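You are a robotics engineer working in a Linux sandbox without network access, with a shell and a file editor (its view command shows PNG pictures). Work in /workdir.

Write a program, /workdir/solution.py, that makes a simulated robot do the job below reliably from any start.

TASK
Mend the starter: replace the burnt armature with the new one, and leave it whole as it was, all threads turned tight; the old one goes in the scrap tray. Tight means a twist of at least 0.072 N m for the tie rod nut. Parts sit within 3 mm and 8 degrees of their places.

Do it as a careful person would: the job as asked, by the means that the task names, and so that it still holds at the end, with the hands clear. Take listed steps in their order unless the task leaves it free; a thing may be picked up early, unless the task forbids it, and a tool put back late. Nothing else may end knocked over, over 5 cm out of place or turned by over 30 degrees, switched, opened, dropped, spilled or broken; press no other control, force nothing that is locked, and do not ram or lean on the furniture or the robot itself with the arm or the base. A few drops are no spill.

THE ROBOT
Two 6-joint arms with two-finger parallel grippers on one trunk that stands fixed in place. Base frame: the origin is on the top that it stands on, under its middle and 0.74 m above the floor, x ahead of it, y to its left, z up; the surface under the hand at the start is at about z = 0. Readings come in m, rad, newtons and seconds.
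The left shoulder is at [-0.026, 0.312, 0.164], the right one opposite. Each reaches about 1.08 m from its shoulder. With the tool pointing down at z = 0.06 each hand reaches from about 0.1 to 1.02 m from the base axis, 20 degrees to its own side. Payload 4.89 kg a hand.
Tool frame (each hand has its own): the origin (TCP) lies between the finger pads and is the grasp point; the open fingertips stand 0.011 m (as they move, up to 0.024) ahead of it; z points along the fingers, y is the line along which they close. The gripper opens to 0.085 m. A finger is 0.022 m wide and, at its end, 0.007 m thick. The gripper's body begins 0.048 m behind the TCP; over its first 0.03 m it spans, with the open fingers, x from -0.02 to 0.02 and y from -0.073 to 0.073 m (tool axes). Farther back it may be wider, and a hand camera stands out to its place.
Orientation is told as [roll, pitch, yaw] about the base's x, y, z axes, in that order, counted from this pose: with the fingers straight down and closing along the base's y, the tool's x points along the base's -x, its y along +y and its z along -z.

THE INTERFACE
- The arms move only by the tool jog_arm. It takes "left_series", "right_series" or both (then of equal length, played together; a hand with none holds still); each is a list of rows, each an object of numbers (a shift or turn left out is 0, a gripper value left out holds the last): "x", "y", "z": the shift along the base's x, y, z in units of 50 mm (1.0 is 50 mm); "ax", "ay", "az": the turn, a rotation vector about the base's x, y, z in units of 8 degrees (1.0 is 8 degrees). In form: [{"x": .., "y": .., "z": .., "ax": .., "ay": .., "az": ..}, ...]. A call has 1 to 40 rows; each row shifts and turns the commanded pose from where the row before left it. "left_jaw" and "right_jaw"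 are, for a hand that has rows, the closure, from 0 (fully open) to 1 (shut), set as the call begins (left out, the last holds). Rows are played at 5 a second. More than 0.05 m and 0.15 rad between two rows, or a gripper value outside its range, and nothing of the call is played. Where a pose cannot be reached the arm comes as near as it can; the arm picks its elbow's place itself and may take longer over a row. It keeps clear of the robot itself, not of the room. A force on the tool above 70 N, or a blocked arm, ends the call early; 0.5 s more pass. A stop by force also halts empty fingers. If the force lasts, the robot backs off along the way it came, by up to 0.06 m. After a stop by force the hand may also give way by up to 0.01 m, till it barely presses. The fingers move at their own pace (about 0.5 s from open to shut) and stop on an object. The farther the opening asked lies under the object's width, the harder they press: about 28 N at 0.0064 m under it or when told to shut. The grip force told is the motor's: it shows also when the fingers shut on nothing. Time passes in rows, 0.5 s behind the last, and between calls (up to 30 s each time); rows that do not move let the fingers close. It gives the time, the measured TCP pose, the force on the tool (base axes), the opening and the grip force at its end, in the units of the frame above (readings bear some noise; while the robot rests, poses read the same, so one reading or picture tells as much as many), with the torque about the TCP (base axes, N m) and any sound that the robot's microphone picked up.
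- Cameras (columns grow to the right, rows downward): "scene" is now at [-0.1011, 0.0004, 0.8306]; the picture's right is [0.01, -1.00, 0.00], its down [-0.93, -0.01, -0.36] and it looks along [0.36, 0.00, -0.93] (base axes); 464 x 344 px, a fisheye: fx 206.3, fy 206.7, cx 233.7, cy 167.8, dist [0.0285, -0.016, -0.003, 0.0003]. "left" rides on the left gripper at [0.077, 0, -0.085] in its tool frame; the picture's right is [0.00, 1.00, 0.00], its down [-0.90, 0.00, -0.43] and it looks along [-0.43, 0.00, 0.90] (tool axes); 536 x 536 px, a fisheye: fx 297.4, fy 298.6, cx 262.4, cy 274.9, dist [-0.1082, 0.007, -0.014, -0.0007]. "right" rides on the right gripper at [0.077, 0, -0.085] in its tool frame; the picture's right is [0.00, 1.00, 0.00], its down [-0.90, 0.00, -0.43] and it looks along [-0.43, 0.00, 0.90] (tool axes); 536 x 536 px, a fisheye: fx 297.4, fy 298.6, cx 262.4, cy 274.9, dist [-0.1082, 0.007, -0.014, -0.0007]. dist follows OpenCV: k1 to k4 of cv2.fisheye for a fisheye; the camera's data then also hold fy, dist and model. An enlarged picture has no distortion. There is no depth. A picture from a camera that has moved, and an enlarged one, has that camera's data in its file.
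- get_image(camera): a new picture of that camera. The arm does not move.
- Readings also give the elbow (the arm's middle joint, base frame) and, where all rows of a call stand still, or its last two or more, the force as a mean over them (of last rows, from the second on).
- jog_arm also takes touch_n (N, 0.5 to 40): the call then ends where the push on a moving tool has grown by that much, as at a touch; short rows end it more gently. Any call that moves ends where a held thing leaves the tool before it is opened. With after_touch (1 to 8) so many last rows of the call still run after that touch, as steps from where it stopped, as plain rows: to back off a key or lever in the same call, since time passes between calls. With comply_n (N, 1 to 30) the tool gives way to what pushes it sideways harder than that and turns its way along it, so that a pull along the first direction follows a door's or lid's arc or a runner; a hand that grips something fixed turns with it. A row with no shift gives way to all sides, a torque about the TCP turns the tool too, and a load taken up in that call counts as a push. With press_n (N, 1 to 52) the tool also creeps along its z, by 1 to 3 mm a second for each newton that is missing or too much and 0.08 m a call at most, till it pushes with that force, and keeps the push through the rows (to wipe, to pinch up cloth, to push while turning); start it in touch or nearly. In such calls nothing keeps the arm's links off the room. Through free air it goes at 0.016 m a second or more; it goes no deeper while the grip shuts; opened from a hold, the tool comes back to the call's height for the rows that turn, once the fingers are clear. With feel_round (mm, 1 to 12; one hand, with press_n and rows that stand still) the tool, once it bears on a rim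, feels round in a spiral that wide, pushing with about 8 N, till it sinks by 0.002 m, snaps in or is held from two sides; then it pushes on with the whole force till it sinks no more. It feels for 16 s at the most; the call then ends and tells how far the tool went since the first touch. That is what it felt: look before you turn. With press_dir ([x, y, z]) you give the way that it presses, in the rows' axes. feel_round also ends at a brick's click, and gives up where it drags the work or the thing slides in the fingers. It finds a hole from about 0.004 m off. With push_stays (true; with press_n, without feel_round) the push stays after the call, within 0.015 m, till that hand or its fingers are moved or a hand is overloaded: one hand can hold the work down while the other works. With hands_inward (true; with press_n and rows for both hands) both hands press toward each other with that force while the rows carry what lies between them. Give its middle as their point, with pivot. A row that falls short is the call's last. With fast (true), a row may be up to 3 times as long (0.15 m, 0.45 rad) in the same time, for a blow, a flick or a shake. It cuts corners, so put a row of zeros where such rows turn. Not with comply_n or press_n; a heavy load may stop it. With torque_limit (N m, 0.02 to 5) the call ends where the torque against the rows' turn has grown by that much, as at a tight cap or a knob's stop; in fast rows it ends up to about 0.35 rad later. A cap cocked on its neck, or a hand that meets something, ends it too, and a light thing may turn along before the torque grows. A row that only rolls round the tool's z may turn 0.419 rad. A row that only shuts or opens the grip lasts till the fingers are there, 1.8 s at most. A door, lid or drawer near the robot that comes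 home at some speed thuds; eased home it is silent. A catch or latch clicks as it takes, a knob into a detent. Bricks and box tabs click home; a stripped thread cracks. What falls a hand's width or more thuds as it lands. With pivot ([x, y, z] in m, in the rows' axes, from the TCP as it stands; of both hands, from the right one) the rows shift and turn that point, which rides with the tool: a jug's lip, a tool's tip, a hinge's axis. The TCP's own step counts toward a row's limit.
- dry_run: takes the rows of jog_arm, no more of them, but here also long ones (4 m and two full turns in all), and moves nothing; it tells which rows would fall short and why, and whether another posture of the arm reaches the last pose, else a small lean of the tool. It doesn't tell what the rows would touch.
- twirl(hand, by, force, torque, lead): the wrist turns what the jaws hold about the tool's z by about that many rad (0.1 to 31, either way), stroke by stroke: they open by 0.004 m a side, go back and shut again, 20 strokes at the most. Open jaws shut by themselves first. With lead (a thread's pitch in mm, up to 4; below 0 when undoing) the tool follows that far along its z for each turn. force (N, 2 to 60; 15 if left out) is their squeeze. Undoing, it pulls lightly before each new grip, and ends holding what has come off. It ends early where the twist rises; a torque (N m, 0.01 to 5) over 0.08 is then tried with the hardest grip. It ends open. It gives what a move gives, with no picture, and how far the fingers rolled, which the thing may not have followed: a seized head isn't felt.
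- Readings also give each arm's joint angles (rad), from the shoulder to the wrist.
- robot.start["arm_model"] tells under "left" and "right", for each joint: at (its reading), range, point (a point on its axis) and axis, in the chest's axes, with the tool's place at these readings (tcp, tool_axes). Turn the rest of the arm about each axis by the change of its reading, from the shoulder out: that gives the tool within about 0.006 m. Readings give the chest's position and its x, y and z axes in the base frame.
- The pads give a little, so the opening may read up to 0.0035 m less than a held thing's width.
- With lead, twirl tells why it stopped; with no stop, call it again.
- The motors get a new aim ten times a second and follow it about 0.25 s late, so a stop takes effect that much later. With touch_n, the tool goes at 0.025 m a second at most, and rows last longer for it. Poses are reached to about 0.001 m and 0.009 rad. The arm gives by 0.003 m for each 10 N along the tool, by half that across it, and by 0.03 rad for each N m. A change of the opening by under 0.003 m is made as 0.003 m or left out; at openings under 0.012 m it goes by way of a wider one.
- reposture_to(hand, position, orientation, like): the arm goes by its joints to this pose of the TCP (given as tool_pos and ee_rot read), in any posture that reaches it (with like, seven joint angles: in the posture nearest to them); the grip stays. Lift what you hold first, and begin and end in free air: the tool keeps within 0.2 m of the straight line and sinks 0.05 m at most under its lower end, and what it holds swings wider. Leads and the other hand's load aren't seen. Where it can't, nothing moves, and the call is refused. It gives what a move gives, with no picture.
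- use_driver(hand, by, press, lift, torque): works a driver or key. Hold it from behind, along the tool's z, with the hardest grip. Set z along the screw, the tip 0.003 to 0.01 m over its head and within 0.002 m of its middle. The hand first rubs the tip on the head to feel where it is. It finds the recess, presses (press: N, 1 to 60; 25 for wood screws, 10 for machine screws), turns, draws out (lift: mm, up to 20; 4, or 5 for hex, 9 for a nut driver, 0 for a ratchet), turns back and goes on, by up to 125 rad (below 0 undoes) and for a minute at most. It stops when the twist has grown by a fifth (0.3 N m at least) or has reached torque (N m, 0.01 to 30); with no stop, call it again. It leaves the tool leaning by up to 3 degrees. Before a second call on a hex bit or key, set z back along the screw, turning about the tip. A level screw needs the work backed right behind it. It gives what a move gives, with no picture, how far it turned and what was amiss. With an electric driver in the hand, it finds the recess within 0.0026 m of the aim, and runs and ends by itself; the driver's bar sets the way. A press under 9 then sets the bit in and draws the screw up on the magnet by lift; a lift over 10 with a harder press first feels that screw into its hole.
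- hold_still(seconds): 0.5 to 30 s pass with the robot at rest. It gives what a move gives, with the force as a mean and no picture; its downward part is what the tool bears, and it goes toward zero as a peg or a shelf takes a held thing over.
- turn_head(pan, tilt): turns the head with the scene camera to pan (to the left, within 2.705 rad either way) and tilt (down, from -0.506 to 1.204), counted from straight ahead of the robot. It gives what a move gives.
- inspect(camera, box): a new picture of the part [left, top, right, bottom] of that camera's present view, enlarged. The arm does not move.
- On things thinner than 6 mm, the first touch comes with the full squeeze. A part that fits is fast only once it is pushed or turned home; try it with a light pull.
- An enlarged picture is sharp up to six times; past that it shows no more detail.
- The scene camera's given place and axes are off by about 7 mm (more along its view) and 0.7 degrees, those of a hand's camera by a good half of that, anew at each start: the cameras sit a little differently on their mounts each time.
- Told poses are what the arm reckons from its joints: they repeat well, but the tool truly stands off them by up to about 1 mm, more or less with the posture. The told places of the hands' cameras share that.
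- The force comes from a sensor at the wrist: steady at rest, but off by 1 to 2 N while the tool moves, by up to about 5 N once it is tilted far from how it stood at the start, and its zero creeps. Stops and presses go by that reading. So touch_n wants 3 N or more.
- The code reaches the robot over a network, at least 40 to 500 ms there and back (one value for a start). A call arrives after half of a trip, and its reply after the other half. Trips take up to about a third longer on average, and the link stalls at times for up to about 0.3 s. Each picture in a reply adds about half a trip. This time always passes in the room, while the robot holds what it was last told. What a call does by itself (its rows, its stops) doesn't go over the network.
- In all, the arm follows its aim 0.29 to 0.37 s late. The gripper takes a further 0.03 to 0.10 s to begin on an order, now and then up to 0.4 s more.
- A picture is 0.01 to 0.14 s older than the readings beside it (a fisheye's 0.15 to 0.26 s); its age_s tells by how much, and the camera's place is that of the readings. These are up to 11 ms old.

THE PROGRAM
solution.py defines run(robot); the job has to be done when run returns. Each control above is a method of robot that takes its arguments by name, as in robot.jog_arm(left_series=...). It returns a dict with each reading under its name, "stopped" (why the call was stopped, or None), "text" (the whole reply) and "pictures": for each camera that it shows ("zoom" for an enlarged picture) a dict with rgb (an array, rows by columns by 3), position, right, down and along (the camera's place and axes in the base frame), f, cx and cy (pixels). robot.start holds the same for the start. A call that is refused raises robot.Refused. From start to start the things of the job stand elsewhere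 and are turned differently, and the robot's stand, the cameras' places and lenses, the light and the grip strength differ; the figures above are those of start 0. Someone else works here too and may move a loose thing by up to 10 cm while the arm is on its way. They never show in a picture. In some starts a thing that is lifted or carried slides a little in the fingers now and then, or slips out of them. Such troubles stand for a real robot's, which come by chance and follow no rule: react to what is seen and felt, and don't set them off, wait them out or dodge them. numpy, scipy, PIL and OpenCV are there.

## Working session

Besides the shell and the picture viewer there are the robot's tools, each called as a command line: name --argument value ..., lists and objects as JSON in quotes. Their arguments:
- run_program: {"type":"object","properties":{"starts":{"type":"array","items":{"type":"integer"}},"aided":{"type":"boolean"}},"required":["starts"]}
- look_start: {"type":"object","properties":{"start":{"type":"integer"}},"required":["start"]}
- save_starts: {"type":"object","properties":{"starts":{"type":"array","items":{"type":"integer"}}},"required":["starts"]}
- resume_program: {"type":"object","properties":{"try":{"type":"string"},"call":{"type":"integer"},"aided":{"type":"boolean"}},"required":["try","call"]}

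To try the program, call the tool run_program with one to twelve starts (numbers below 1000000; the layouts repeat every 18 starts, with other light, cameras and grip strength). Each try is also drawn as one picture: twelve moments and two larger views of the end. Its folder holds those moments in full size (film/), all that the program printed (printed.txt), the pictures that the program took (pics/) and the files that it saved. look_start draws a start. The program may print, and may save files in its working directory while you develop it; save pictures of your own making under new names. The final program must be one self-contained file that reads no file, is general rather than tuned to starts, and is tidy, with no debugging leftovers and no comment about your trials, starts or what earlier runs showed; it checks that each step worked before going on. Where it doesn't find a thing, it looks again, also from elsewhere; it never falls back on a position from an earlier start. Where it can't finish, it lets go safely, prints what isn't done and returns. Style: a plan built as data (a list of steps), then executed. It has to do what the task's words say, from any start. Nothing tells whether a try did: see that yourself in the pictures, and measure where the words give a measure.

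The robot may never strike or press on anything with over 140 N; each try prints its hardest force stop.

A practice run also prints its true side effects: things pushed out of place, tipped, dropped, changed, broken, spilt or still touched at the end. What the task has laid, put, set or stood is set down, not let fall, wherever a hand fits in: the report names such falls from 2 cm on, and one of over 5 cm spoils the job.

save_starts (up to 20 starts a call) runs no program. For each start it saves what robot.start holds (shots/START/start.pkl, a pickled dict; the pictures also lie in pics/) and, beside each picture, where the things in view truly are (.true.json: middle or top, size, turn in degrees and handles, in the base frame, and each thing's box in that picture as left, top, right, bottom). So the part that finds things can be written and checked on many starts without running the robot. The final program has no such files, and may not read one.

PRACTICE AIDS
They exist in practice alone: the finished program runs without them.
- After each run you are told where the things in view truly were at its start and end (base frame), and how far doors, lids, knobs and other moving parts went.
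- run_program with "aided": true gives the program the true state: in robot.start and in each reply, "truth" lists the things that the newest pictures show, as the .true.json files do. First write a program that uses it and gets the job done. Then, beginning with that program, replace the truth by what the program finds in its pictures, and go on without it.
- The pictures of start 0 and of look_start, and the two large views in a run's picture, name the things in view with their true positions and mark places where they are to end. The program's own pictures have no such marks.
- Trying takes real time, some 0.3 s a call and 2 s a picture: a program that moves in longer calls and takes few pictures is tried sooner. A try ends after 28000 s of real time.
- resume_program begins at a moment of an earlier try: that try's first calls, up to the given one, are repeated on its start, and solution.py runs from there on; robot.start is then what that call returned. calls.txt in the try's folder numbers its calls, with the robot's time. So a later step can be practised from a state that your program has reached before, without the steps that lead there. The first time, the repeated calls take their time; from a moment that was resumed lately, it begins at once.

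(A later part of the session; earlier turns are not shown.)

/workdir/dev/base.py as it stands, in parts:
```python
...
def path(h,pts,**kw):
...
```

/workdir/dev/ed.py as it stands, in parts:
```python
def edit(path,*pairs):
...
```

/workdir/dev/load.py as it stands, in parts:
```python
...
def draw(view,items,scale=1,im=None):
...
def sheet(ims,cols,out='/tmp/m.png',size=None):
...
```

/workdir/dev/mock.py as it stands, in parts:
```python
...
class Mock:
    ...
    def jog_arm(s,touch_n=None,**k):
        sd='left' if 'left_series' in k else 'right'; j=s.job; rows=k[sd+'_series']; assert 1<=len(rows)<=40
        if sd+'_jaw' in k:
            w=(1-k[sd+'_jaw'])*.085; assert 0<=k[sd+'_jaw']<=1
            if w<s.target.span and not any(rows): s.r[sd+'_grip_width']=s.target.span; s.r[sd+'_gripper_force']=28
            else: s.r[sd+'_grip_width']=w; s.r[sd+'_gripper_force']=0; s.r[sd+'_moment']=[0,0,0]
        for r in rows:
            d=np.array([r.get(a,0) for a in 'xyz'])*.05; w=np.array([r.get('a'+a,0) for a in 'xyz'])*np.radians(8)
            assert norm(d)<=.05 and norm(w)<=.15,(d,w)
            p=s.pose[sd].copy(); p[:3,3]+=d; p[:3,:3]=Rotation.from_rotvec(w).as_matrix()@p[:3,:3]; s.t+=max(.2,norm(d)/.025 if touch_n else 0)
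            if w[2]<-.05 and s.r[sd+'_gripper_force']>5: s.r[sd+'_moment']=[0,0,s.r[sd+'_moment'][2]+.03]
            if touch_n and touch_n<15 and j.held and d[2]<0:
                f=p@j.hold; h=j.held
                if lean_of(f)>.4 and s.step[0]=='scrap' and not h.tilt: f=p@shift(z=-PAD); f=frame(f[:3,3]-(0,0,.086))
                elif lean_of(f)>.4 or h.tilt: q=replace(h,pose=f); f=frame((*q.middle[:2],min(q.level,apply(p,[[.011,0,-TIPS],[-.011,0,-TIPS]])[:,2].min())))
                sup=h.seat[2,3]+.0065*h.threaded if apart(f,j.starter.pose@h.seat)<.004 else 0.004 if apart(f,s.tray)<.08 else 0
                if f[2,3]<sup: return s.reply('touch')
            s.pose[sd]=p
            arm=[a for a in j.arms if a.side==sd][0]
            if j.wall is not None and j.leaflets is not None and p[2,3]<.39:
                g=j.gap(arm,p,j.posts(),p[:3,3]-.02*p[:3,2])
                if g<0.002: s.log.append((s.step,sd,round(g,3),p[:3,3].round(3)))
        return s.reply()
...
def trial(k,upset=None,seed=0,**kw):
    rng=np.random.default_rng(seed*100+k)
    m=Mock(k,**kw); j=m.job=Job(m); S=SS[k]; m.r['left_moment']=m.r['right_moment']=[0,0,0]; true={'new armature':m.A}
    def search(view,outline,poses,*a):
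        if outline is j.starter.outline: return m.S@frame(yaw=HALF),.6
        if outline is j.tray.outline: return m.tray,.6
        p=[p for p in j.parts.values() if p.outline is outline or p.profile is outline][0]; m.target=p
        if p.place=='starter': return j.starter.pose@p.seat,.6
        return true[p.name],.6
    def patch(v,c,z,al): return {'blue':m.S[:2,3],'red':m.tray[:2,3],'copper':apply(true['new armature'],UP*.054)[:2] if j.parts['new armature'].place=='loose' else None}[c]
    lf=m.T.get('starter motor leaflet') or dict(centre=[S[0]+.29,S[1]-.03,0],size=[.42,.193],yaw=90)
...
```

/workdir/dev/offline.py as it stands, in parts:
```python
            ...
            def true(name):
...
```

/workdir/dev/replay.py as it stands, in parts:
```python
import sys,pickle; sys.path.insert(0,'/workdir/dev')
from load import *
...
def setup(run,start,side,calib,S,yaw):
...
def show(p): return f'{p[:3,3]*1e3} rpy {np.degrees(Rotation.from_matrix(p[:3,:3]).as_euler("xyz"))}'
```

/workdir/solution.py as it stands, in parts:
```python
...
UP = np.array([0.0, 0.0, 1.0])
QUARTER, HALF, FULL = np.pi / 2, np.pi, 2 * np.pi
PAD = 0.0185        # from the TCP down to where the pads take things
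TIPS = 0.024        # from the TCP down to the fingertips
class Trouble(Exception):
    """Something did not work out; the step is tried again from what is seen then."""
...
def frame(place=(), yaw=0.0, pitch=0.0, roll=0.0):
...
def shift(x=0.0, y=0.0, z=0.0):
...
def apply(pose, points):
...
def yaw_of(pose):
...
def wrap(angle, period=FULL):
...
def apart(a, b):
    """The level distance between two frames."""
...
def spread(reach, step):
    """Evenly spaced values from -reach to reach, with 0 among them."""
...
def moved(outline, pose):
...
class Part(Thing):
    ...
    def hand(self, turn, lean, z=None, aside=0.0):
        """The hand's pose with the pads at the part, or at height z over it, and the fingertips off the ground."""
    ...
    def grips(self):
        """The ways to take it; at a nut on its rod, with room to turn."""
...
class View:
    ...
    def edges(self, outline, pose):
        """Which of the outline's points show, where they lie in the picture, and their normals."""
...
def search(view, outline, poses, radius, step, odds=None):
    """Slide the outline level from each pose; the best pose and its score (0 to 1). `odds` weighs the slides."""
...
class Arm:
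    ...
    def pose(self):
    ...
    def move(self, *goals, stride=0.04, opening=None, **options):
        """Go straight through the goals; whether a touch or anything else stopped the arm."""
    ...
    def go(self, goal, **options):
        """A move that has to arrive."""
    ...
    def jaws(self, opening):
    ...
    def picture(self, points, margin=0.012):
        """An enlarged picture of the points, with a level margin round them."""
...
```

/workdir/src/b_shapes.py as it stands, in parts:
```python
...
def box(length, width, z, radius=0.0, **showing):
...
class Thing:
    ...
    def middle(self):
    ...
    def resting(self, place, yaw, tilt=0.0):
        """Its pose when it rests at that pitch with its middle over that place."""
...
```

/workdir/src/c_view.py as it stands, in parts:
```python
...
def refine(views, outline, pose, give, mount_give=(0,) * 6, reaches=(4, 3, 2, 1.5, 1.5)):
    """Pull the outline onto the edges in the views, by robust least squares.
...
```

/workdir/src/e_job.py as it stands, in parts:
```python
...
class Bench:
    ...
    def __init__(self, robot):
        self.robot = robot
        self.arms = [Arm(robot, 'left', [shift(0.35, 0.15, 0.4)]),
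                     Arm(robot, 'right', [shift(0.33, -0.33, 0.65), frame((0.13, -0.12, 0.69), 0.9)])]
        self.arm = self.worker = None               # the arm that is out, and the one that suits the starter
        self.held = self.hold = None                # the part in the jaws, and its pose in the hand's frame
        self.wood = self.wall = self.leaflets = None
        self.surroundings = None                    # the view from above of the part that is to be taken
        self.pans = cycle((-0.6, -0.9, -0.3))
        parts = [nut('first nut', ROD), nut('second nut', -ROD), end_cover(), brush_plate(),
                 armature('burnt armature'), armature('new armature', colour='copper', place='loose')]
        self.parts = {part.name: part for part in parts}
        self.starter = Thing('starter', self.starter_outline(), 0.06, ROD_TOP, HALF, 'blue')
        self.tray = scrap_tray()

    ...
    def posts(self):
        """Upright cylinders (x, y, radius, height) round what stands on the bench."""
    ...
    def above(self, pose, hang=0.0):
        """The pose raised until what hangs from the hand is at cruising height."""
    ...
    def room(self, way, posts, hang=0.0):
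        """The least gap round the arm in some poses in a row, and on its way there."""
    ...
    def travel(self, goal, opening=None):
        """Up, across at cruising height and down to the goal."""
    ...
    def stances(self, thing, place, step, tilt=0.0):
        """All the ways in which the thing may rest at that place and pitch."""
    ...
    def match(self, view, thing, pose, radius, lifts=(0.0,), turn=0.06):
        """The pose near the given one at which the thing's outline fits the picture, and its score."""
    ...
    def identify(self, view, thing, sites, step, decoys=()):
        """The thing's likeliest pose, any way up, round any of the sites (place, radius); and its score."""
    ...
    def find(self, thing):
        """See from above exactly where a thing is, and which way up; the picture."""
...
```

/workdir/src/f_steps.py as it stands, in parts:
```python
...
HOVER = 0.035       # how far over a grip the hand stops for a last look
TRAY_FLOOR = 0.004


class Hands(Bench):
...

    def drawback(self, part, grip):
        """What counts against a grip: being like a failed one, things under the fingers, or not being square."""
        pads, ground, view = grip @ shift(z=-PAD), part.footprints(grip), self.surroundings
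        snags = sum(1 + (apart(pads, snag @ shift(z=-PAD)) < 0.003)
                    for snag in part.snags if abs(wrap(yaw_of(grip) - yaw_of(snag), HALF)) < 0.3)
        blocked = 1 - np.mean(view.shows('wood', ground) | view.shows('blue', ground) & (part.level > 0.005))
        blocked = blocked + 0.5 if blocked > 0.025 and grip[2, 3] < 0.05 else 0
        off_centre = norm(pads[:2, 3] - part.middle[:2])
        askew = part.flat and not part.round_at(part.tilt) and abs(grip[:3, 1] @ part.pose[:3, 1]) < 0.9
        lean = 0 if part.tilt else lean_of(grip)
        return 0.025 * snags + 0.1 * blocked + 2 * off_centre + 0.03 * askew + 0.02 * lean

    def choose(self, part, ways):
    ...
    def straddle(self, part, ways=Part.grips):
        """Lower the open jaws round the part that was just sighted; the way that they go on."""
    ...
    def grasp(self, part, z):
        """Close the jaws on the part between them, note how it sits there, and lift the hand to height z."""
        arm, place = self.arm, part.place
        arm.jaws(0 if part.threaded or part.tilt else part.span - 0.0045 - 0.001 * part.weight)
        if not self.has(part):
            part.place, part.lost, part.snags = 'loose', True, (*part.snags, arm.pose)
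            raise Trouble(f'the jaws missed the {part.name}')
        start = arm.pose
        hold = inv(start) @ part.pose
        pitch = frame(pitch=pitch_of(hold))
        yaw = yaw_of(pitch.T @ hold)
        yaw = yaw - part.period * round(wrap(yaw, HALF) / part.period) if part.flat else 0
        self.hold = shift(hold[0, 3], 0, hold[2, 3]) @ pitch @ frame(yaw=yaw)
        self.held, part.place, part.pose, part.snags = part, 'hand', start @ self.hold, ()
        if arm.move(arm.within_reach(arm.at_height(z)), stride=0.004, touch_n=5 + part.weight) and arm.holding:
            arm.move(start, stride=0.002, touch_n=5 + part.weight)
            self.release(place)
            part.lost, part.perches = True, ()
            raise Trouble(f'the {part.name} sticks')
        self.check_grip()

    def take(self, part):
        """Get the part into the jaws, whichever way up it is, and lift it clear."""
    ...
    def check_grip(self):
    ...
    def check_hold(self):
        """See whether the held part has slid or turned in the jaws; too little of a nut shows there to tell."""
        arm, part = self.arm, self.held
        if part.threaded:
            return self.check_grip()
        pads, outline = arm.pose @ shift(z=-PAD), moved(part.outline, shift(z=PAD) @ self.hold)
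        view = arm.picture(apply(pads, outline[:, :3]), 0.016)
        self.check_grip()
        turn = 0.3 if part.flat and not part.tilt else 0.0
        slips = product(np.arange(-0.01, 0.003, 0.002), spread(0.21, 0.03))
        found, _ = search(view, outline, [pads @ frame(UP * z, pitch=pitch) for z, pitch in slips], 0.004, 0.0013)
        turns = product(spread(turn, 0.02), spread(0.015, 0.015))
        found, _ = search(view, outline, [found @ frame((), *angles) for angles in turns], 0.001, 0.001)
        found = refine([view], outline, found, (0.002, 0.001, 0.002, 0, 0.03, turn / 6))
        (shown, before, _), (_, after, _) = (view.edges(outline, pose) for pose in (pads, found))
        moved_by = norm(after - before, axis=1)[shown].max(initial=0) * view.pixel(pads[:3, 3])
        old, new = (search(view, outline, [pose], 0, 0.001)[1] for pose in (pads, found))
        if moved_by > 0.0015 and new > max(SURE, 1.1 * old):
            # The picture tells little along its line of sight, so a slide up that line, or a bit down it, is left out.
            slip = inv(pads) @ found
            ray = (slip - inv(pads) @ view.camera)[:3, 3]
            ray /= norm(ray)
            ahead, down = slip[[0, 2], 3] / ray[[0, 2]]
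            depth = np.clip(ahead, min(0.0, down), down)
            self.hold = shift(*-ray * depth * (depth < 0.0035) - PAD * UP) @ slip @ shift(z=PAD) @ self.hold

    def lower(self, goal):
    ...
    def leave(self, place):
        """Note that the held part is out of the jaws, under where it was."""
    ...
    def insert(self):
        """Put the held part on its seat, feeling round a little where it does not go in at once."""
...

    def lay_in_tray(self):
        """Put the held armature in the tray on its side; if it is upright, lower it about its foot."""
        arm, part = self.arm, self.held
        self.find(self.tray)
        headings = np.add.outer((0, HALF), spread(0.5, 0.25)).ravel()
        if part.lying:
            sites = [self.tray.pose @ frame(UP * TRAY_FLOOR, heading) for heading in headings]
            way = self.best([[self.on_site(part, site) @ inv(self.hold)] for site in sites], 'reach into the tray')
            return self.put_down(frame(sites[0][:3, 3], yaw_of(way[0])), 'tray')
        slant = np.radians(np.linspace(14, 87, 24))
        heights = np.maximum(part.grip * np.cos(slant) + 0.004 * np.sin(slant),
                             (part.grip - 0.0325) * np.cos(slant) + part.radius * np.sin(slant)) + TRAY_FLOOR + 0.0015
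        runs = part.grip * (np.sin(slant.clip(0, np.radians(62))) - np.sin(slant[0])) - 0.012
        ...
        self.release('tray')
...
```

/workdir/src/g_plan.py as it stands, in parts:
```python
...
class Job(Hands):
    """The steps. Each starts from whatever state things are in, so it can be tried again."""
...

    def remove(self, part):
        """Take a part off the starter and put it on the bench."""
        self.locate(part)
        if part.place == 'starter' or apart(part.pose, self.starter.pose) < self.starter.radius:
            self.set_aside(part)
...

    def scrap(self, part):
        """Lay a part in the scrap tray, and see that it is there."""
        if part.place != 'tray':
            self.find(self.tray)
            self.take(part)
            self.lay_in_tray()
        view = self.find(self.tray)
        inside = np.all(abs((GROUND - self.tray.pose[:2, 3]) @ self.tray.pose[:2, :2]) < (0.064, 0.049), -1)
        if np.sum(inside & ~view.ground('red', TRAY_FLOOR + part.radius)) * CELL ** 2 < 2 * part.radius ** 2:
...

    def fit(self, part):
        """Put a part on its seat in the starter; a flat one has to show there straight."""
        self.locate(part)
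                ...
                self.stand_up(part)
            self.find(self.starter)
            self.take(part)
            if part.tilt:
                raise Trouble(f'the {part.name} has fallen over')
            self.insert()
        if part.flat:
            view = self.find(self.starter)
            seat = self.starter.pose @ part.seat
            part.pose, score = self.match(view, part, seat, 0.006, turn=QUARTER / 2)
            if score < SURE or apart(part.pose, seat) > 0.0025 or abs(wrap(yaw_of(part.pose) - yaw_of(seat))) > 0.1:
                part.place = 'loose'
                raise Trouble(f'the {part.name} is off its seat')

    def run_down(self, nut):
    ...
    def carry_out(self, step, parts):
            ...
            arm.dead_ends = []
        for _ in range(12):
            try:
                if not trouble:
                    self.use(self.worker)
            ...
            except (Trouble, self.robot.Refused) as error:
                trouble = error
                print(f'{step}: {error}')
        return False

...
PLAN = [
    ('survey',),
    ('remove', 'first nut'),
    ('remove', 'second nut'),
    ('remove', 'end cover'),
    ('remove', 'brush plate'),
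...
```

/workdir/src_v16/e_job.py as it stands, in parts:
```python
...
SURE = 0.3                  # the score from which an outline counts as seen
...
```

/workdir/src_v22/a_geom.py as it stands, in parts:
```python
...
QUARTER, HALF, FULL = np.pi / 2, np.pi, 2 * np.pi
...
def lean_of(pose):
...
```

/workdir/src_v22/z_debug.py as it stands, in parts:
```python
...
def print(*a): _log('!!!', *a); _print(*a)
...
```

```bash
cd /workdir; cp -r src src_v23; grep -l "put_down<lay_in_tray" runs/*/log.txt; cat dev/probe_edge.py; cat build.sh
python3 - <<'E'
import sys; sys.path.insert(0,'/workdir/dev'); from ed import edit
edit('e_job.py',
("""        self.held = self.hold = None                # the part in the jaws, and its pose in the hand's frame
""","""        self.held = None                            # the part in the jaws
        self.hold = self.first_hold = None          # its pose in the hand's frame, now and when it was taken
        self.setbacks = 0                           # how often the present step has had to be tried again
"""))
edit('f_steps.py',
("""TRAY_FLOOR = 0.004
""","""TRAY_FLOOR, TRAY_INSIDE = 0.004, np.array([0.076, 0.061])
"""),
('''    def drawback(self, part, grip):
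''','''    def in_tray(self, part):
        return np.all(abs(apply(inv(self.tray.pose), part.middle)[:2]) < TRAY_INSIDE)

    def want_of_room(self, part, grip):
        """By how much the open fingers are too near the tray's walls at a grip on a part that is in there."""
        side = (part.span + part.play) / 2 + 0.008
        corners = apply(inv(self.tray.pose) @ grip, list(product((0.011, -0.011), (side, -side), (0, -TIPS))))
        return self.in_tray(part) * np.max(abs(corners[:, :2]) + 0.005 - TRAY_INSIDE, initial=0)

    def drawback(self, part, grip):
'''),
("""        return 0.025 * snags + 0.1 * blocked + 2 * off_centre + 0.03 * askew + 0.02 * lean
""","""        return (0.025 * snags + 0.1 * blocked + 2 * off_centre + 0.03 * askew + 0.02 * lean
                + 10 * self.want_of_room(part, grip))
"""),
("""        self.hold = shift(hold[0, 3], 0, hold[2, 3]) @ pitch @ frame(yaw=yaw)
""","""        self.hold = self.first_hold = shift(hold[0, 3], 0, hold[2, 3]) @ pitch @ frame(yaw=yaw)
"""),
("""        pads, outline = arm.pose @ shift(z=-PAD), moved(part.outline, shift(z=PAD) @ self.hold)
        view = arm.picture(apply(pads, outline[:, :3]), 0.016)
        self.check_grip()
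        turn = 0.3 if part.flat and not part.tilt else 0.0
        slips = product(np.arange(-0.01, 0.003, 0.002), spread(0.21, 0.03))
        found, _ = search(view, outline, [pads @ frame(UP * z, pitch=pitch) for z, pitch in slips], 0.004, 0.0013)
        turns = product(spread(turn, 0.02), spread(0.015, 0.015))
""","""        taken = shift(z=PAD) @ self.first_hold
        pads, known, outline = arm.pose @ shift(z=-PAD), arm.pose @ self.hold @ inv(taken), moved(part.outline, taken)
        view = arm.picture(apply(known, outline[:, :3]), 0.016)
        self.check_grip()
        turn = 0.28 if part.flat and not part.tilt else 0.0
        slips = [frame(UP * z, pitch=pitch) @ frame(yaw=yaw)
                 for z, pitch, yaw in product(np.arange(-0.012, 0.003, 0.002), spread(0.27, 0.03), spread(turn, 0.04))]
        found, _ = search(view, outline, pads @ slips, 0.004, 0.0013)
        turns = product(spread(turn / 7, 0.02), spread(0.015, 0.015))
"""),
("""(view.edges(outline, pose) for pose in (pads, found))""","""(view.edges(outline, pose) for pose in (known, found))"""),
("""[1] for pose in (pads, found))""","""[1] for pose in (known, found))"""),
("""@ slip @ shift(z=PAD) @ self.hold
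""","""@ slip @ taken
"""),
('''    def lay_in_tray(self):
''','''    def draw_in(self, part):
        """Draw an armature that has fallen against the tray's wall toward the middle, by its freer end."""
        self.surroundings = self.find(part)
        if not (part.lying and self.want_of_room(part, part.hand(0, 0))):
            return
        arm, pull = self.arm, shift(*0.7 * (self.tray.middle - part.middle)[:2], 0.003)
        # The shaft and the commutator, each as a thin part with its middle where the pads are to go.
        ends = [replace(part, height=2 * station, girth=girth, play=0.008, pose=shift(z=-part.level) @ part.pose)
                for station, girth in ((0.007, 0.01), (0.094, 0.022))]
        end = min(ends, key=lambda end: self.want_of_room(end, end.hand(0, 0)))
        grip, goal = self.choose(end, [[grip, pull @ grip] for grip, in end.grips()])
        part.snags += (grip,)
        self.travel(shift(z=HOVER) @ grip, end.span + end.play)
        self.straddle(end, lambda _: [[grip, goal]])
        arm.jaws(0)
        part.lost = True
        arm.move(goal, stride=0.003, touch_n=15)
        arm.jaws(end.span + end.play)
        arm.go(self.above(arm.pose), stride=0.01)

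    def lay_in_tray(self):
'''))
edit('g_plan.py',
('''        if part.place != 'tray':
            self.find(self.tray)
            self.take(part)
''','''        if part.place == 'loose' and self.setbacks > 6 and self.in_tray(part):
            print(f'The {part.name} fell into the tray and cannot be taken up again; it is left as it lies.')
            part.place = 'tray'
        if part.place != 'tray':
            self.find(self.tray)
            if part.place == 'loose':
                self.draw_in(part)
            self.take(part)
'''),
("""@ self.tray.pose[:2, :2]) < (0.064, 0.049), -1)""","""@ self.tray.pose[:2, :2]) < TRAY_INSIDE - 0.012, -1)"""),
('''    def fit(self, part):
''','''    def shows_on_seat(self, part):
        """Whether a flat part is seen to sit straight on the starter."""
        with suppress(Trouble):
            view = self.find(self.starter)
            seat = self.starter.pose @ part.seat
            part.pose, score = self.match(view, part, seat, 0.006, turn=QUARTER / 2)
            turned = abs(wrap(yaw_of(part.pose) - yaw_of(seat)))
            return score > SURE and apart(part.pose, seat) < 0.0025 and turned < 0.1
        return False

    def fit(self, part):
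'''),
('''            self.find(self.starter)
            self.take(part)
            if part.tilt:
''','''            if not self.is_perched(part):
                self.find(self.starter)
            self.take(part)
            if part.tilt:
'''),
('''        if part.flat:
            view = self.find(self.starter)
            seat = self.starter.pose @ part.seat
            part.pose, score = self.match(view, part, seat, 0.006, turn=QUARTER / 2)
            if score < SURE or apart(part.pose, seat) > 0.0025 or abs(wrap(yaw_of(part.pose) - yaw_of(seat))) > 0.1:
                part.place = 'loose'
                raise Trouble(f'the {part.name} is off its seat')
''','''        if part.flat and not self.shows_on_seat(part):
            part.place = 'loose'
            raise Trouble(f'the {part.name} is off its seat')
'''),
('''    def remove(self, part):
''','''    def is_perched(self, part):
        """Whether a loose part rests on the starter, and so hides some of it."""
        return apart(part.pose, self.starter.pose) < self.starter.radius

    def remove(self, part):
'''),
("""or apart(part.pose, self.starter.pose) < self.starter.radius:""","""or self.is_perched(part):"""),
("""        for _ in range(12):
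            try:
""","""        self.setbacks = 0
        while self.setbacks < 12:
            try:
"""),
("""                trouble = error
""","""                trouble = error
                self.setbacks += 1
"""))
E
bash build.sh final; awk 'length>120' solution.py; python3 -m pyflakes solution.py 2>&1 | head; wc -l solution.py
```

```text
runs/017_start9/log.txt


_CASE = {0: dict(loose={'first nut': (.277, -.1669, 18), 'second nut': (.2408, -.1902, 10), 'end cover': (.1662, -.1914, -147), 'brush plate': (.2188, -.3324, 0)}, lost='brush plate', first=4, last=5, gone=()),
         1: dict(loose={'first nut': (.3716, -.2024, 104), 'second nut': (.3341, -.2258, -2), 'end cover': (.313, -.196, -147)}, lost='end cover', first=8, last=9, gone=('burnt armature',))}
_K = []
def _before(self):
    for name in _K[0]['loose']: self.parts[name].place = 'hand'
    for name in _K[0]['gone']: self.parts[name].place = 'tray'; self.parts['new armature'].place = 'starter'
def _after(self):
    for name, (x, y, yaw) in _K[0]['loose'].items():
        p = self.parts[name]; p.place = 'loose'; p.pose = frame((x, y), np.radians(yaw)); p.lost = name == _K[0]['lost']
Job.before, Job.after = _before, _after
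_run2 = run
def run(robot):
    _K.append(_CASE[int(robot.start['time'] > 1000)])
    robot.start['pictures'] = {s: robot.get_image(camera=s)['pictures'][s] for s in ('left', 'right')}
    PLAN[:] = [('before',), ('survey',), ('after',), *PLAN[_K[0]['first']:_K[0]['last']]]
    _run2(robot)
cd /workdir; if [ "$1" = final ]; then cat src/[a-y]_*.py > solution.py; else cat src/*.py > solution.py; fi; python3 -m py_compile solution.py && wc -l solution.py; rm -rf __pycache__
1622 solution.py
python3.13: No module named pyflakes
1622 solution.py
```

```bash
cd /workdir; python3 - <<'E'
import sys; sys.path.insert(0,'/workdir/dev'); from ed import edit
edit('f_steps.py',("part.middle)[:2]) < TRAY_INSIDE)","part.middle)[:2]) < TRAY_INSIDE + 0.004)"))
E
cat > /tmp/r124.py <<'E'
import sys,time; sys.path.insert(0,'/workdir/dev')
from replay import *
j,arm,V,hand=setup('030_start124',124,'right',[19,24,29,36,41,45],(.305,-.435),QUARTER)
b=j.parts['burnt armature']; j.leaflets=np.zeros((0,2))
def at(v): h=hand(v); arm.reading={'right_tool_pos':h[:3,3],'right_ee_rot':Rotation.from_matrix(h[:3,:3]).as_euler('xyz')}
t=j.tray; t.pose=frame((.317,-.624),QUARTER)
ims=[]
for n in (295,305,357):
    v=V(n); at(v); p,s=search(v,t.outline,j.stances(t,(.317,-.62),.003),.03,.003); p,s=j.match(v,t,p,.003); t.pose=refine([v],t.outline,p,t.freedom); print(n,'tray',show(t.pose),s)
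b.place='loose'; b.pose=frame((.29,-.64))
v=V(309); at(v); b.pose,s=j.identify(v,b,[(np.r_[.29,-.64,0],.07)],.003); print(show(b.pose),s)
v=V(361); at(v); p,s=j.identify(v,b,[(np.r_[b.middle[:2],b.level+l],.008) for l in (.003,.01)],.001); b.pose=refine([v],b.outline,p,b.freedom); print(show(b.pose),s,'middle',b.middle*1e3,'level',b.level,'in tray',apply(inv(t.pose),b.middle)*1e3)
print('core',j.want_of_room(b,b.hand(0,0)))
ends=[replace(b,height=2*st,girth=g,play=.008,pose=shift(z=-b.level)@b.pose) for st,g in((.007,.01),(.094,.022))]
items=[(t.outline,t.pose),(b.outline,b.pose)]
for e in ends:
    g=e.hand(0,0); print(j.want_of_room(e,g),show(g))
    for s in(1,-1): items.append((moved(box(.022,.008,-TIPS),shift(0,s*((e.span+e.play)/2+.004))),g))
g=b.hand(0,0)
for s in(1,-1): items.append((moved(box(.022,.008,0),shift(0,s*((b.span+b.play)/2+.004))),g))
sheet([draw(v,items,2)],1,'/tmp/a.png',size=800)
E
python3 /tmp/r124.py; grep -n "put_down<lay_in_tray" runs/017_start9/log.txt | cut -c1-220 | head -12
```

```text
views 6 mount [-1.15 -1.29  3.96  0.76  9.1   3.81] starter [ 305.67 -434.55] 90.20087428064173
295 tray [ 318.94 -608.39    0.  ] rpy [ 0.    0.   81.73] 0.6562278866767883
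305 tray [ 322.66 -624.46    0.  ] rpy [ 0.    0.   84.63] 0.748496413230896
357 tray [ 322.74 -624.49    0.  ] rpy [ 0.   0.  84.6] 0.7268582582473755
[ 314.84 -600.8    20.  ] rpy [119.93  90.     0.  ] 0.658862292766571
[ 316.19 -601.88   23.  ] rpy [121.41  90.     0.  ] 0.6559681015334535 middle [ 288.04 -647.97   23.  ] level 0.002999999999999999 in tray [-26.64  32.33  23.  ]
core 0.014406368135437192
0.0 [ 312.54 -607.86   38.5 ] rpy [   0.      0.   -121.41]
0.01936432326001089 [ 267.2  -682.11   38.5 ] rpy [   0.      0.   -121.41]
692:#535 t1264 descend<put_down<lay_in_tray jog_arm series=40,ouch_n=9.4 [260.1 -383.7 81.3 y-94.5 l6.7] F[0.7, -0.4, -0.8] Mz0.02 w0.0396 g28.4 STOP stopped in row 40 (left hand): the force on the tool changed by as muc
758:#579 t1364 descend<put_down<lay_in_tray jog_arm series=40,ouch_n=9.4 [266.9 -412.6 73.1 y-94.2 l0.1] F[1.1, -0.1, -3.7] Mz0.03 w0.0396 g28.5
760:#580 t1366 descend<put_down<lay_in_tray jog_arm series=3,ouch_n=9.4 [266.8 -412.9 65.4 y-94.2 l0.3] F[1.4, -0.6, -2.6] Mz0.0 w0.0396 g28.9 STOP stopped in row 3 (left hand): the force on the tool changed by as much a
838:#629 t1472 descend<put_down<lay_in_tray jog_arm series=40,ouch_n=9.4 [263.2 -404.1 77.2 y-94.4 l2.3] F[1.0, -0.4, -3.4] Mz0.03 w0.0396 g23.2
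840:#630 t1473 descend<put_down<lay_in_tray jog_arm series=2,ouch_n=9.4 [263.6 -404.1 72.0 y-94.4 l2.4] F[1.4, -2.6, 2.9] Mz-0.03 w0.0396 g23.1
842:#631 t1478 lower<put_down<lay_in_tray jog_arm series=38,ouch_n=9.4 [263.0 -404.1 53.7 y-94.4 l2.2] F[1.8, -1.2, -0.6] Mz0.0 w0.0396 g23.9 STOP stopped in row 23 (left hand): the force on the tool changed by as much a
844:#632 t1480 jaws<release<put_down<lay_in_tray jog_arm series=3,ft_jaw=0.369 [263.0 -404.1 53.6 y-94.4 l2.2] F[1.1, -0.2, 1.1] Mz0.03 w0.0533 g0.1
845:#633 t1484 release<put_down<lay_in_tray jog_arm series=13 [263.2 -403.3 181.1 y-94.4 l2.2] F[1.1, -0.1, 0.3] Mz0.0 w0.0533 g0.0<sys>:0: UserWarning: Gimbal lock detected. Setting third angle to zero since it is not possible to uniquely determine all angles.
```

```bash
cd /workdir; cat > dev/mock_tray.py <<'E'
import sys; sys.path.insert(0,'/workdir/dev')
import mock, load as L
from load import *
# the burnt armature falls into the tray at a random place against a wall
def hook(k,seed):
    rng=np.random.default_rng(k+100*seed); first=[1]
    lay=Job.lay_in_tray; draw=Job.draw_in
    def lay_in_tray(j):
        m=j.robot
        if first:
            first.clear(); p=j.held; j.leave('loose'); p.lost=True; m.r[j.arm.side+'_gripper_force']=0; m.r[j.arm.side+'_grip_width']=0.003
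            yaw=rng.choice([0,QUARTER,HALF,-QUARTER,*rng.uniform(-3,3,4)]); c,s=abs(np.cos(yaw)),abs(np.sin(yaw))
            half=TRAY_INSIDE-[max(.054*c+.005*s,.02*c+.0206*s),max(.054*s+.005*c,.02*s+.0206*c)]
            m.true[p.name]=m.tray@shift(z=.004)@p.resting(half*rng.choice([-1,1],2)*rng.permutation([1,rng.uniform()]),yaw,QUARTER)
            raise Trouble('dropped')
        lay(j)
    def draw_in(j,p):
        m=j.robot; log=[]; mv=j.arm.move; ch=j.choose
        def choose(e,w):
            r=ch(e,w); log.append((e.girth,round(1e3*j.want_of_room(e,r[0]),1),round(np.degrees(lean_of(r[0]))),round(1e3*j.room(r,j.posts())))); m.pull=r[-1]@inv(r[0]); return r
        j.choose=choose
        try: draw(j,p)
        finally: j.choose=ch
        if log: m.true[p.name]=shift(z=-.003)@m.pull@m.true[p.name]
        q=replace(p,pose=m.true[p.name]); print('   draw',j.arm.side,log[:1],'then want',j.want_of_room(q,q.hand(0,0)))
    Job.lay_in_tray,Job.draw_in=lay_in_tray,draw_in
    try: mock.trial(k)
    finally: Job.lay_in_tray,Job.draw_in=lay,draw
L.PLAN[:]=[s for s in L.PLAN if s[0] in('survey','scrap')]
for k in map(int,sys.argv[1:]):
    for seed in (0,1): hook(k,seed)
E
sed -i "s/true={'new armature':m.A}/true=m.true={'new armature':m.A}/" dev/mock.py
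(OMP_NUM_THREADS=1 python3 dev/mock_tray.py 0 1 2 3 4 5 6 7 8 > /tmp/a.txt 2>&1 & OMP_NUM_THREADS=1 python3 dev/mock_tray.py 9 10 11 12 13 14 15 16 17 > /tmp/b.txt 2>&1; wait); cat /tmp/a.txt /tmp/b.txt | grep -v 'scrap: dropped' | uniq | cut -c1-200
```

```text
scrap: the left arm has no room to take the burnt armature
scrap: the right arm has no room to take the burnt armature
scrap: the left arm has no room to take the burnt armature
scrap: the right arm has no room to take the burnt armature
scrap: the left arm has no room to take the burnt armature
scrap: the right arm has no room to take the burnt armature
The burnt armature fell into the tray and cannot be taken up again; it is left as it lies.
0 OK left real sim 184 cpu 3 lean 0  []  
scrap: the left arm has no room to take the burnt armature
scrap: the right arm has no room to take the burnt armature
scrap: the left arm has no room to take the burnt armature
scrap: the right arm has no room to take the burnt armature
scrap: the left arm has no room to take the burnt armature
scrap: the right arm has no room to take the burnt armature
The burnt armature fell into the tray and cannot be taken up again; it is left as it lies.
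0 OK left real sim 182 cpu 3 lean 0  []  
   draw left [(0.01, np.float64(1.4), 0, 17)] then want 0.0
1 OK left real sim 148 cpu 3 lean 10 tray room 20.0 lean 10-10 []  
   draw left [(0.022, np.float64(2.0), 0, 20)] then want 0.0
1 OK left real sim 166 cpu 3 lean 10 tray room 20.0 lean 10-10 []  
   draw left [] then want 0.0
2 OK left real sim 129 cpu 2 lean 10 tray room 20.0 lean 10-10 []  
   draw left [(0.01, np.float64(0.0), 0, 20)] then want 0.0
2 OK left real sim 161 cpu 3 lean 0 tray room 20.0 lean 0-0 []  
   draw left [(0.022, np.float64(0.0), 10, 20)] then want 0.0
3 OK left real sim 150 cpu 3 lean 10 tray room 20.0 lean 0-0 []  
scrap: the left arm has no room to take the burnt armature
scrap: the right arm has no room to take the burnt armature
scrap: the left arm has no room to take the burnt armature
scrap: the right arm has no room to take the burnt armature
scrap: the left arm has no room to take the burnt armature
scrap: the right arm has no room to take the burnt armature
The burnt armature fell into the tray and cannot be taken up again; it is left as it lies.
3 OK left real sim 183 cpu 3 lean 0  []  
scrap: the left arm has no room to take the burnt armature
scrap: the right arm has no room to take the burnt armature
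scrap: the left arm has no room to take the burnt armature
scrap: the right arm has no room to take the burnt armature
scrap: the left arm has no room to take the burnt armature
scrap: the right arm has no room to take the burnt armature
The burnt armature fell into the tray and cannot be taken up again; it is left as it lies.
4 OK left real sim 177 cpu 2 lean 0  []  
scrap: the left arm has no room to take the burnt armature
   draw right [(0.022, np.float64(0.0), 20, 13)] then want 0.0
scrap: the right arm has no room to reach into the tray
   draw left [] then want 0.0
scrap: the left arm has no room to reach into the tray
   draw right [] then want 0.0
scrap: the right arm has no room to reach into the tray
   draw left [] then want 0.0
scrap: the left arm has no room to reach into the tray
   draw right [] then want 0.0
scrap: the right arm has no room to reach into the tray
   draw left [] then want 0.0
scrap: the left arm has no room to reach into the tray
   draw right [] then want 0.0
scrap: the right arm has no room to reach into the tray
   draw left [] then want 0.0
scrap: the left arm has no room to reach into the tray
   draw right [] then want 0.0
scrap: the right arm has no room to reach into the tray
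   draw left [] then want 0.0
scrap: the left arm has no room to reach into the tray
4 FAIL ('scrap', 'burnt armature') left real sim 809 cpu 15 lean 20  []  
   draw right [(0.022, np.float64(0.0), 0, 20)] then want 0.0
5 OK right real sim 128 cpu 4 lean 0 tray room 20.0 lean 0-0 [] ['starter motor leaflet'] 
   draw right [(0.01, np.float64(0.0), 0, 20)] then want 0.0
5 OK right real sim 128 cpu 4 lean 0 tray room 20.0 lean 0-0 [] ['starter motor leaflet'] 
   draw left [(0.01, np.float64(1.4), 30, 7)] then want 0.0
6 OK left real sim 147 cpu 3 lean 30 tray room 20.0 lean 0-0 []  
   draw left [(0.01, np.float64(1.4), 10, 11)] then want 0.0
6 OK left real sim 156 cpu 3 lean 10 tray room 20.0 lean 0-0 []  
   draw left [] then want 0.0
7 OK left real sim 113 cpu 3 lean 0 tray room 20.0 lean 0-0 []  
   draw left [(0.022, np.float64(0.0), 0, 20)] then want 0.0
7 OK left real sim 132 cpu 4 lean 0 tray room 20.0 lean 0-0 []  
   draw left [(0.022, np.float64(0.0), 10, 20)] then want 0.0
8 OK left real sim 151 cpu 2 lean 20 tray room 20.0 lean 20-20 []  
   draw left [(0.01, np.float64(3.5), 30, 16)] then want 0.0
8 OK left real sim 156 cpu 3 lean 30 tray room 20.0 lean 10-10 []  
scrap: the left arm has no room to take the burnt armature
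   draw right [(0.022, np.float64(7.4), 0, 20)] then want 0.0
9 OK left real sim 163 cpu 4 lean 0 tray room 20.0 lean 0-0 [] ['scrap tray'] 
   draw left [] then want 0.0
9 OK left real sim 132 cpu 2 lean 10 tray room 20.0 lean 10-10 [] ['scrap tray'] 
scrap: the left arm has no room to take the burnt armature
   draw right [(0.022, np.float64(0.0), 20, 20)] then want 0.0
10 OK left real sim 151 cpu 3 lean 20 tray room 20.0 lean 20-20 []  
   draw left [] then want 0.0
10 OK left real sim 127 cpu 2 lean 30 tray room 20.0 lean 30-30 []  
scrap: the left arm has no room to take the burnt armature
   draw right [(0.01, np.float64(1.5), 0, 14)] then want 0.0
11 OK left real sim 151 cpu 3 lean 20 tray room 20.0 lean 20-20 []  
scrap: the left arm has no room to take the burnt armature
   draw right [(0.01, np.float64(0.0), 0, 0)] then want 0.0
11 OK left real sim 161 cpu 3 lean 10 tray room 6.5 lean 10-10 []  {('scrap', 'burnt armature'): ('right', np.float64(0.0), array([ 0.29, -0.52,  0.04]))}
   draw left [(0.01, np.float64(0.0), 0, 20)] then want 0.0
12 OK left real sim 132 cpu 4 lean 0 tray room 20.0 lean 0-0 []  
   draw left [(0.01, np.float64(1.4), 0, 20)] then want 0.0
12 OK left real sim 141 cpu 4 lean 0 tray room 20.0 lean 0-0 []  
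   draw left [(0.01, np.float64(1.4), 0, 20)] then want 0.0
scrap: the left arm has no room to reach into the tray
   draw right [] then want 0.0
13 OK left real sim 228 cpu 5 lean 30 tray room 20.0 lean 30-30 []  
   draw left [(0.01, np.float64(0.0), 10, 20)] then want 0.0
scrap: the left arm has no room to reach into the tray
   draw right [] then want 0.0
13 OK left real sim 232 cpu 5 lean 30 tray room 20.0 lean 30-30 []  {('scrap', 'burnt armature'): ('left', np.float64(-0.008), array([ 0.47, -0.43,  0.04]))}
   draw left [(0.01, np.float64(1.4), 10, 20)] then want 0.0
14 OK left real sim 151 cpu 3 lean 10 tray room 20.0 lean 0-0 []  
   draw left [] then want 0.0
14 OK left real sim 124 cpu 2 lean 10 tray room 20.0 lean 10-10 []  
scrap: the left arm has no room to take the burnt armature
   draw right [(0.022, np.float64(0.0), 20, -2)] then want 0.0
15 OK left real sim 165 cpu 3 lean 20 tray room 20.0 lean 20-20 []  {('scrap', 'burnt armature'): ('left', np.float64(-0.01), array([ 0.2 , -0.46,  0.28]))}
scrap: the left arm has no room to take the burnt armature
scrap: the right arm has no room to take the burnt armature
scrap: the left arm has no room to take the burnt armature
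scrap: the right arm has no room to take the burnt armature
scrap: the left arm has no room to take the burnt armature
scrap: the right arm has no room to take the burnt armature
The burnt armature fell into the tray and cannot be taken up again; it is left as it lies.
15 OK left real sim 212 cpu 3 lean 0  []  {('scrap', 'burnt armature'): ('left', np.float64(-0.01), array([ 0.17, -0.45,  0.28]))}
   draw right [(0.01, np.float64(1.4), 0, 20)] then want 0.0
16 OK right real sim 134 cpu 4 lean 0 tray room 20.0 lean 0-0 [] ['starter motor leaflet'] 
   draw right [(0.01, np.float64(1.4), 0, 0)] then want 0.0
16 OK right real sim 131 cpu 4 lean 0 tray room 20.0 lean 0-0 [] ['starter motor leaflet'] {('scrap', 'burnt armature'): ('right', np.float64(-0.0), array([ 0.27, -0.66,  0.18]))}
   draw left [] then want 0.0
17 OK left real sim 119 cpu 3 lean 0 tray room 20.0 lean 0-0 []  
   draw left [(0.022, np.float64(2.1), 0, 18)] then want 0.0
17 OK left real sim 143 cpu 3 lean 0 tray room 20.0 lean 0-0 []  
```

```bash
cd /workdir; sed -n 660,850p runs/017_start9/log.txt | grep -E "tray|HOLD|held|!!!|TRUE|put_down|grasp" | grep -v hold_still | cut -c1-170 | head -70
```

```text
#522 t1227 jaws<grasp<take<scrap jog_arm series=3,ft_jaw=0.628 [151.6 -82.0 38.7 y6.6 l0.1] F[1.4, -0.1, 1.8] Mz0.02 w0.0396 g22.4
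#523 t1236 grasp<take<scrap jog_arm series=40,ouch_n=10.4 [151.3 -81.4 197.9 y6.6 l0.1] F[0.8, 0.1, -4.2] Mz0.0 w0.0396 g22.8
   TRUE burnt armature [0.154, -0.081] y97.0 l90 z0.155
#524 t1238 grasp<take<scrap jog_arm series=9,ouch_n=10.4 [151.7 -81.5 234.1 y6.6 l0.2] F[1.0, -0.3, -4.2] Mz-0.02 w0.0396 g23.2
   TRUE burnt armature [0.154, -0.081] y97.0 l90 z0.191
   TRUE burnt armature [0.286, -0.381] y159.0 l93 z0.189
   search scrap tray r8 [278.8 -460.8 0.0 y85.6 l0.0] score 0.57 cpu 0.7
   refine scrap tray [279.0 -461.0 0.0 y85.6 l0.0]  
#530 t1251 travel<descend<put_down jog_arm series=25 [265.8 -413.4 232.4 y-94.3 l0.2] F[1.4, -0.6, -3.8] Mz0.02 w0.0396 g28.8
   TRUE burnt armature [0.265, -0.416] y-18.0 l93 z0.184
   TRUE burnt armature [0.266, -0.416] y-18.0 l93 z0.184
   refine held burnt armature [266.1 -414.9 212.1 y-94.3 l6.2] slip [1.5 0.4 -1.8 y-0.0 l6.3] 
   search held burnt armature r0 [265.7 -413.3 213.9 y-94.3 l0.2] score 0.52 cpu 0.0
   search held burnt armature r0 [266.1 -414.9 212.1 y-94.3 l6.2] score 0.63 cpu 0.0
   HOLD [54.3 0.0 -18.6 y-0.0 l90.1] -> [55.5 0.4 -14.4 y-0.0 l96.5]
#533 t1254 line_up<descend<put_down jog_arm series=1 [259.0 -383.6 233.5 y-94.5 l6.7] F[1.2, -0.1, -3.8] Mz0.04 w0.0396 g28.6
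   TRUE burnt armature [0.259, -0.383] y12.0 l86 z0.185
#534 t1255 line_up<descend<put_down jog_arm series=1 [259.1 -383.7 233.4 y-94.5 l6.7] F[1.3, -0.3, -4.0] Mz0.03 w0.0396 g29.0
#535 t1264 descend<put_down<lay_in_tray jog_arm series=40,ouch_n=9.4 [260.1 -383.7 81.3 y-94.5 l6.7] F[0.7, -0.4, -0.8] Mz0.02 w0.0396 g28.4 STOP stopped in row 40 (left 
   TRUE burnt armature [0.26, -0.383] y12.0 l86 z0.033
!!! scrap: the burnt armature met something on its way down
   TRUE burnt armature [0.26, -0.384] y12.0 l86 z0.184
   TRUE burnt armature [0.192, -0.155] y11.0 l93 z0.19
#543 t1278 travel<descend<put_down jog_arm series=7 [156.0 -82.2 233.8 y-18.9 l6.5] F[0.9, -0.1, -3.5] Mz0.0 w0.0396 g29.1
   TRUE burnt armature [0.156, -0.082] y86.0 l87 z0.185
   refine held burnt armature [154.1 -81.9 215.9 y-18.9 l7.3] slip [0.1 -0.3 0.1 y-0.0 l0.8] 
   search held burnt armature r0 [154.0 -81.5 215.4 y-18.9 l6.5] score 0.58 cpu 0.0
   search held burnt armature r0 [154.1 -81.9 215.9 y-18.9 l7.3] score 0.63 cpu 0.0
#546 t1281 line_up<descend<put_down jog_arm series=1 [156.4 -82.6 233.0 y-18.9 l6.5] F[1.4, -0.2, -3.3] Mz0.02 w0.0396 g29.1
   TRUE burnt armature [0.156, -0.082] y86.0 l87 z0.184
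#547 t1290 descend<put_down<set_aside jog_arm series=40,ouch_n=9.4 [156.5 -83.3 76.5 y-18.9 l6.5] F[0.8, -0.4, -3.2] Mz0.01 w0.0392 g27.5
   TRUE burnt armature [0.156, -0.083] y66.0 l91 z0.028
#548 t1292 descend<put_down<set_aside jog_arm series=4,ouch_n=9.4 [156.0 -83.2 61.9 y-18.9 l6.5] F[1.0, 0.0, -3.3] Mz0.0 w0.0392 g27.7
   TRUE burnt armature [0.156, -0.083] y65.0 l91 z0.013
#549 t1298 lower<put_down<set_aside jog_arm series=36,ouch_n=9.4 [156.3 -82.9 43.2 y-18.9 l6.5] F[1.5, -0.4, -1.1] Mz0.02 w0.0392 g27.7 STOP stopped in row 24 (left hand)
   TRUE burnt armature [0.156, -0.083] y71.0 l90 z-0.004
#550 t1299 jaws<release<put_down<set_aside jog_arm series=3,ft_jaw=0.374 [156.3 -82.8 43.1 y-18.9 l6.5] F[0.9, -0.1, 1.4] Mz0.02 w0.054 g0.1
   TRUE burnt armature [0.156, -0.082] y72.0 l90 z-0.004
#551 t1303 release<put_down<set_aside jog_arm series=14 [156.1 -82.3 180.8 y-18.9 l6.5] F[0.7, 0.0, 0.7] Mz-0.01 w0.054 g0.0
   search scrap tray r8 [279.0 -461.7 0.0 y85.6 l0.0] score 0.89 cpu 0.6
   refine scrap tray [280.4 -462.5 0.0 y85.6 l0.0]  
#567 t1328 jaws<grasp<take<scrap jog_arm series=3,ft_jaw=0.628 [156.6 -81.7 39.0 y-18.4 l0.1] F[1.3, -0.2, 1.5] Mz-0.01 w0.0396 g28.5
   TRUE burnt armature [0.156, -0.081] y72.0 l90 z-0.004
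#568 t1336 grasp<take<scrap jog_arm series=40,ouch_n=10.4 [156.7 -81.7 198.2 y-18.4 l0.3] F[1.1, -0.6, -3.7] Mz0.0 w0.0396 g28.9
   TRUE burnt armature [0.156, -0.081] y72.0 l90 z0.155
#569 t1339 grasp<take<scrap jog_arm series=9,ouch_n=10.4 [156.5 -81.4 234.5 y-18.4 l0.3] F[1.0, -0.2, -4.0] Mz-0.01 w0.0396 g29.0
   TRUE burnt armature [0.156, -0.081] y72.0 l90 z0.191
   TRUE burnt armature [0.287, -0.383] y175.0 l90 z0.196
   search scrap tray r8 [279.0 -461.1 0.0 y85.6 l0.0] score 0.53 cpu 0.6
   refine scrap tray [278.7 -461.1 0.0 y85.6 l0.0]  
#575 t1352 travel<descend<put_down jog_arm series=25 [266.7 -413.5 234.3 y-94.2 l0.2] F[1.2, -0.3, -3.7] Mz0.01 w0.0396 g29.0
   TRUE burnt armature [0.267, -0.413] y-4.0 l90 z0.191
   refine held burnt armature [267.3 -414.1 215.2 y-94.2 l2.6] slip [0.7 0.6 -0.4 y0.0 l2.6] 
   search held burnt armature r0 [266.7 -413.5 215.8 y-94.2 l0.2] score 0.57 cpu 0.0
   search held burnt armature r0 [267.3 -414.1 215.2 y-94.2 l2.6] score 0.66 cpu 0.0
#578 t1355 line_up<descend<put_down jog_arm series=1 [266.7 -412.5 233.2 y-94.2 l0.1] F[1.3, -0.2, -3.6] Mz0.0 w0.0396 g28.9
   TRUE burnt armature [0.267, -0.412] y-4.0 l90 z0.19
#579 t1364 descend<put_down<lay_in_tray jog_arm series=40,ouch_n=9.4 [266.9 -412.6 73.1 y-94.2 l0.1] F[1.1, -0.1, -3.7] Mz0.03 w0.0396 g28.5
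   TRUE burnt armature [0.267, -0.412] y-4.0 l90 z0.03
#580 t1366 descend<put_down<lay_in_tray jog_arm series=3,ouch_n=9.4 [266.8 -412.9 65.4 y-94.2 l0.3] F[1.4, -0.6, -2.6] Mz0.0 w0.0396 g28.9 STOP stopped in row 3 (left han
   TRUE burnt armature [0.267, -0.413] y27.0 l83 z0.016
!!! scrap: the burnt armature met something on its way down
   TRUE burnt armature [0.266, -0.412] y27.0 l83 z0.016
   TRUE burnt armature [0.267, -0.412] y27.0 l83 z0.185
   TRUE burnt armature [0.191, -0.153] y49.0 l85 z0.189
#588 t1380 travel<descend<put_down jog_arm series=7 [155.8 -82.4 232.8 y-19.0 l0.2] F[1.7, -0.6, -3.4] Mz0.01 w0.0396 g28.5
   TRUE burnt armature [0.156, -0.082] y93.0 l85 z0.184
   refine held burnt armature [158.9 -83.1 210.8 y-19.0 l0.5] slip [3.2 0.4 -3.5 y-0.0 l0.7] 
   search held burnt armature r0 [155.9 -82.4 214.3 y-19.0 l0.2] score 0.52 cpu 0.0
   search held burnt armature r0 [158.9 -83.1 210.8 y-19.0 l0.5] score 0.61 cpu 0.0
```

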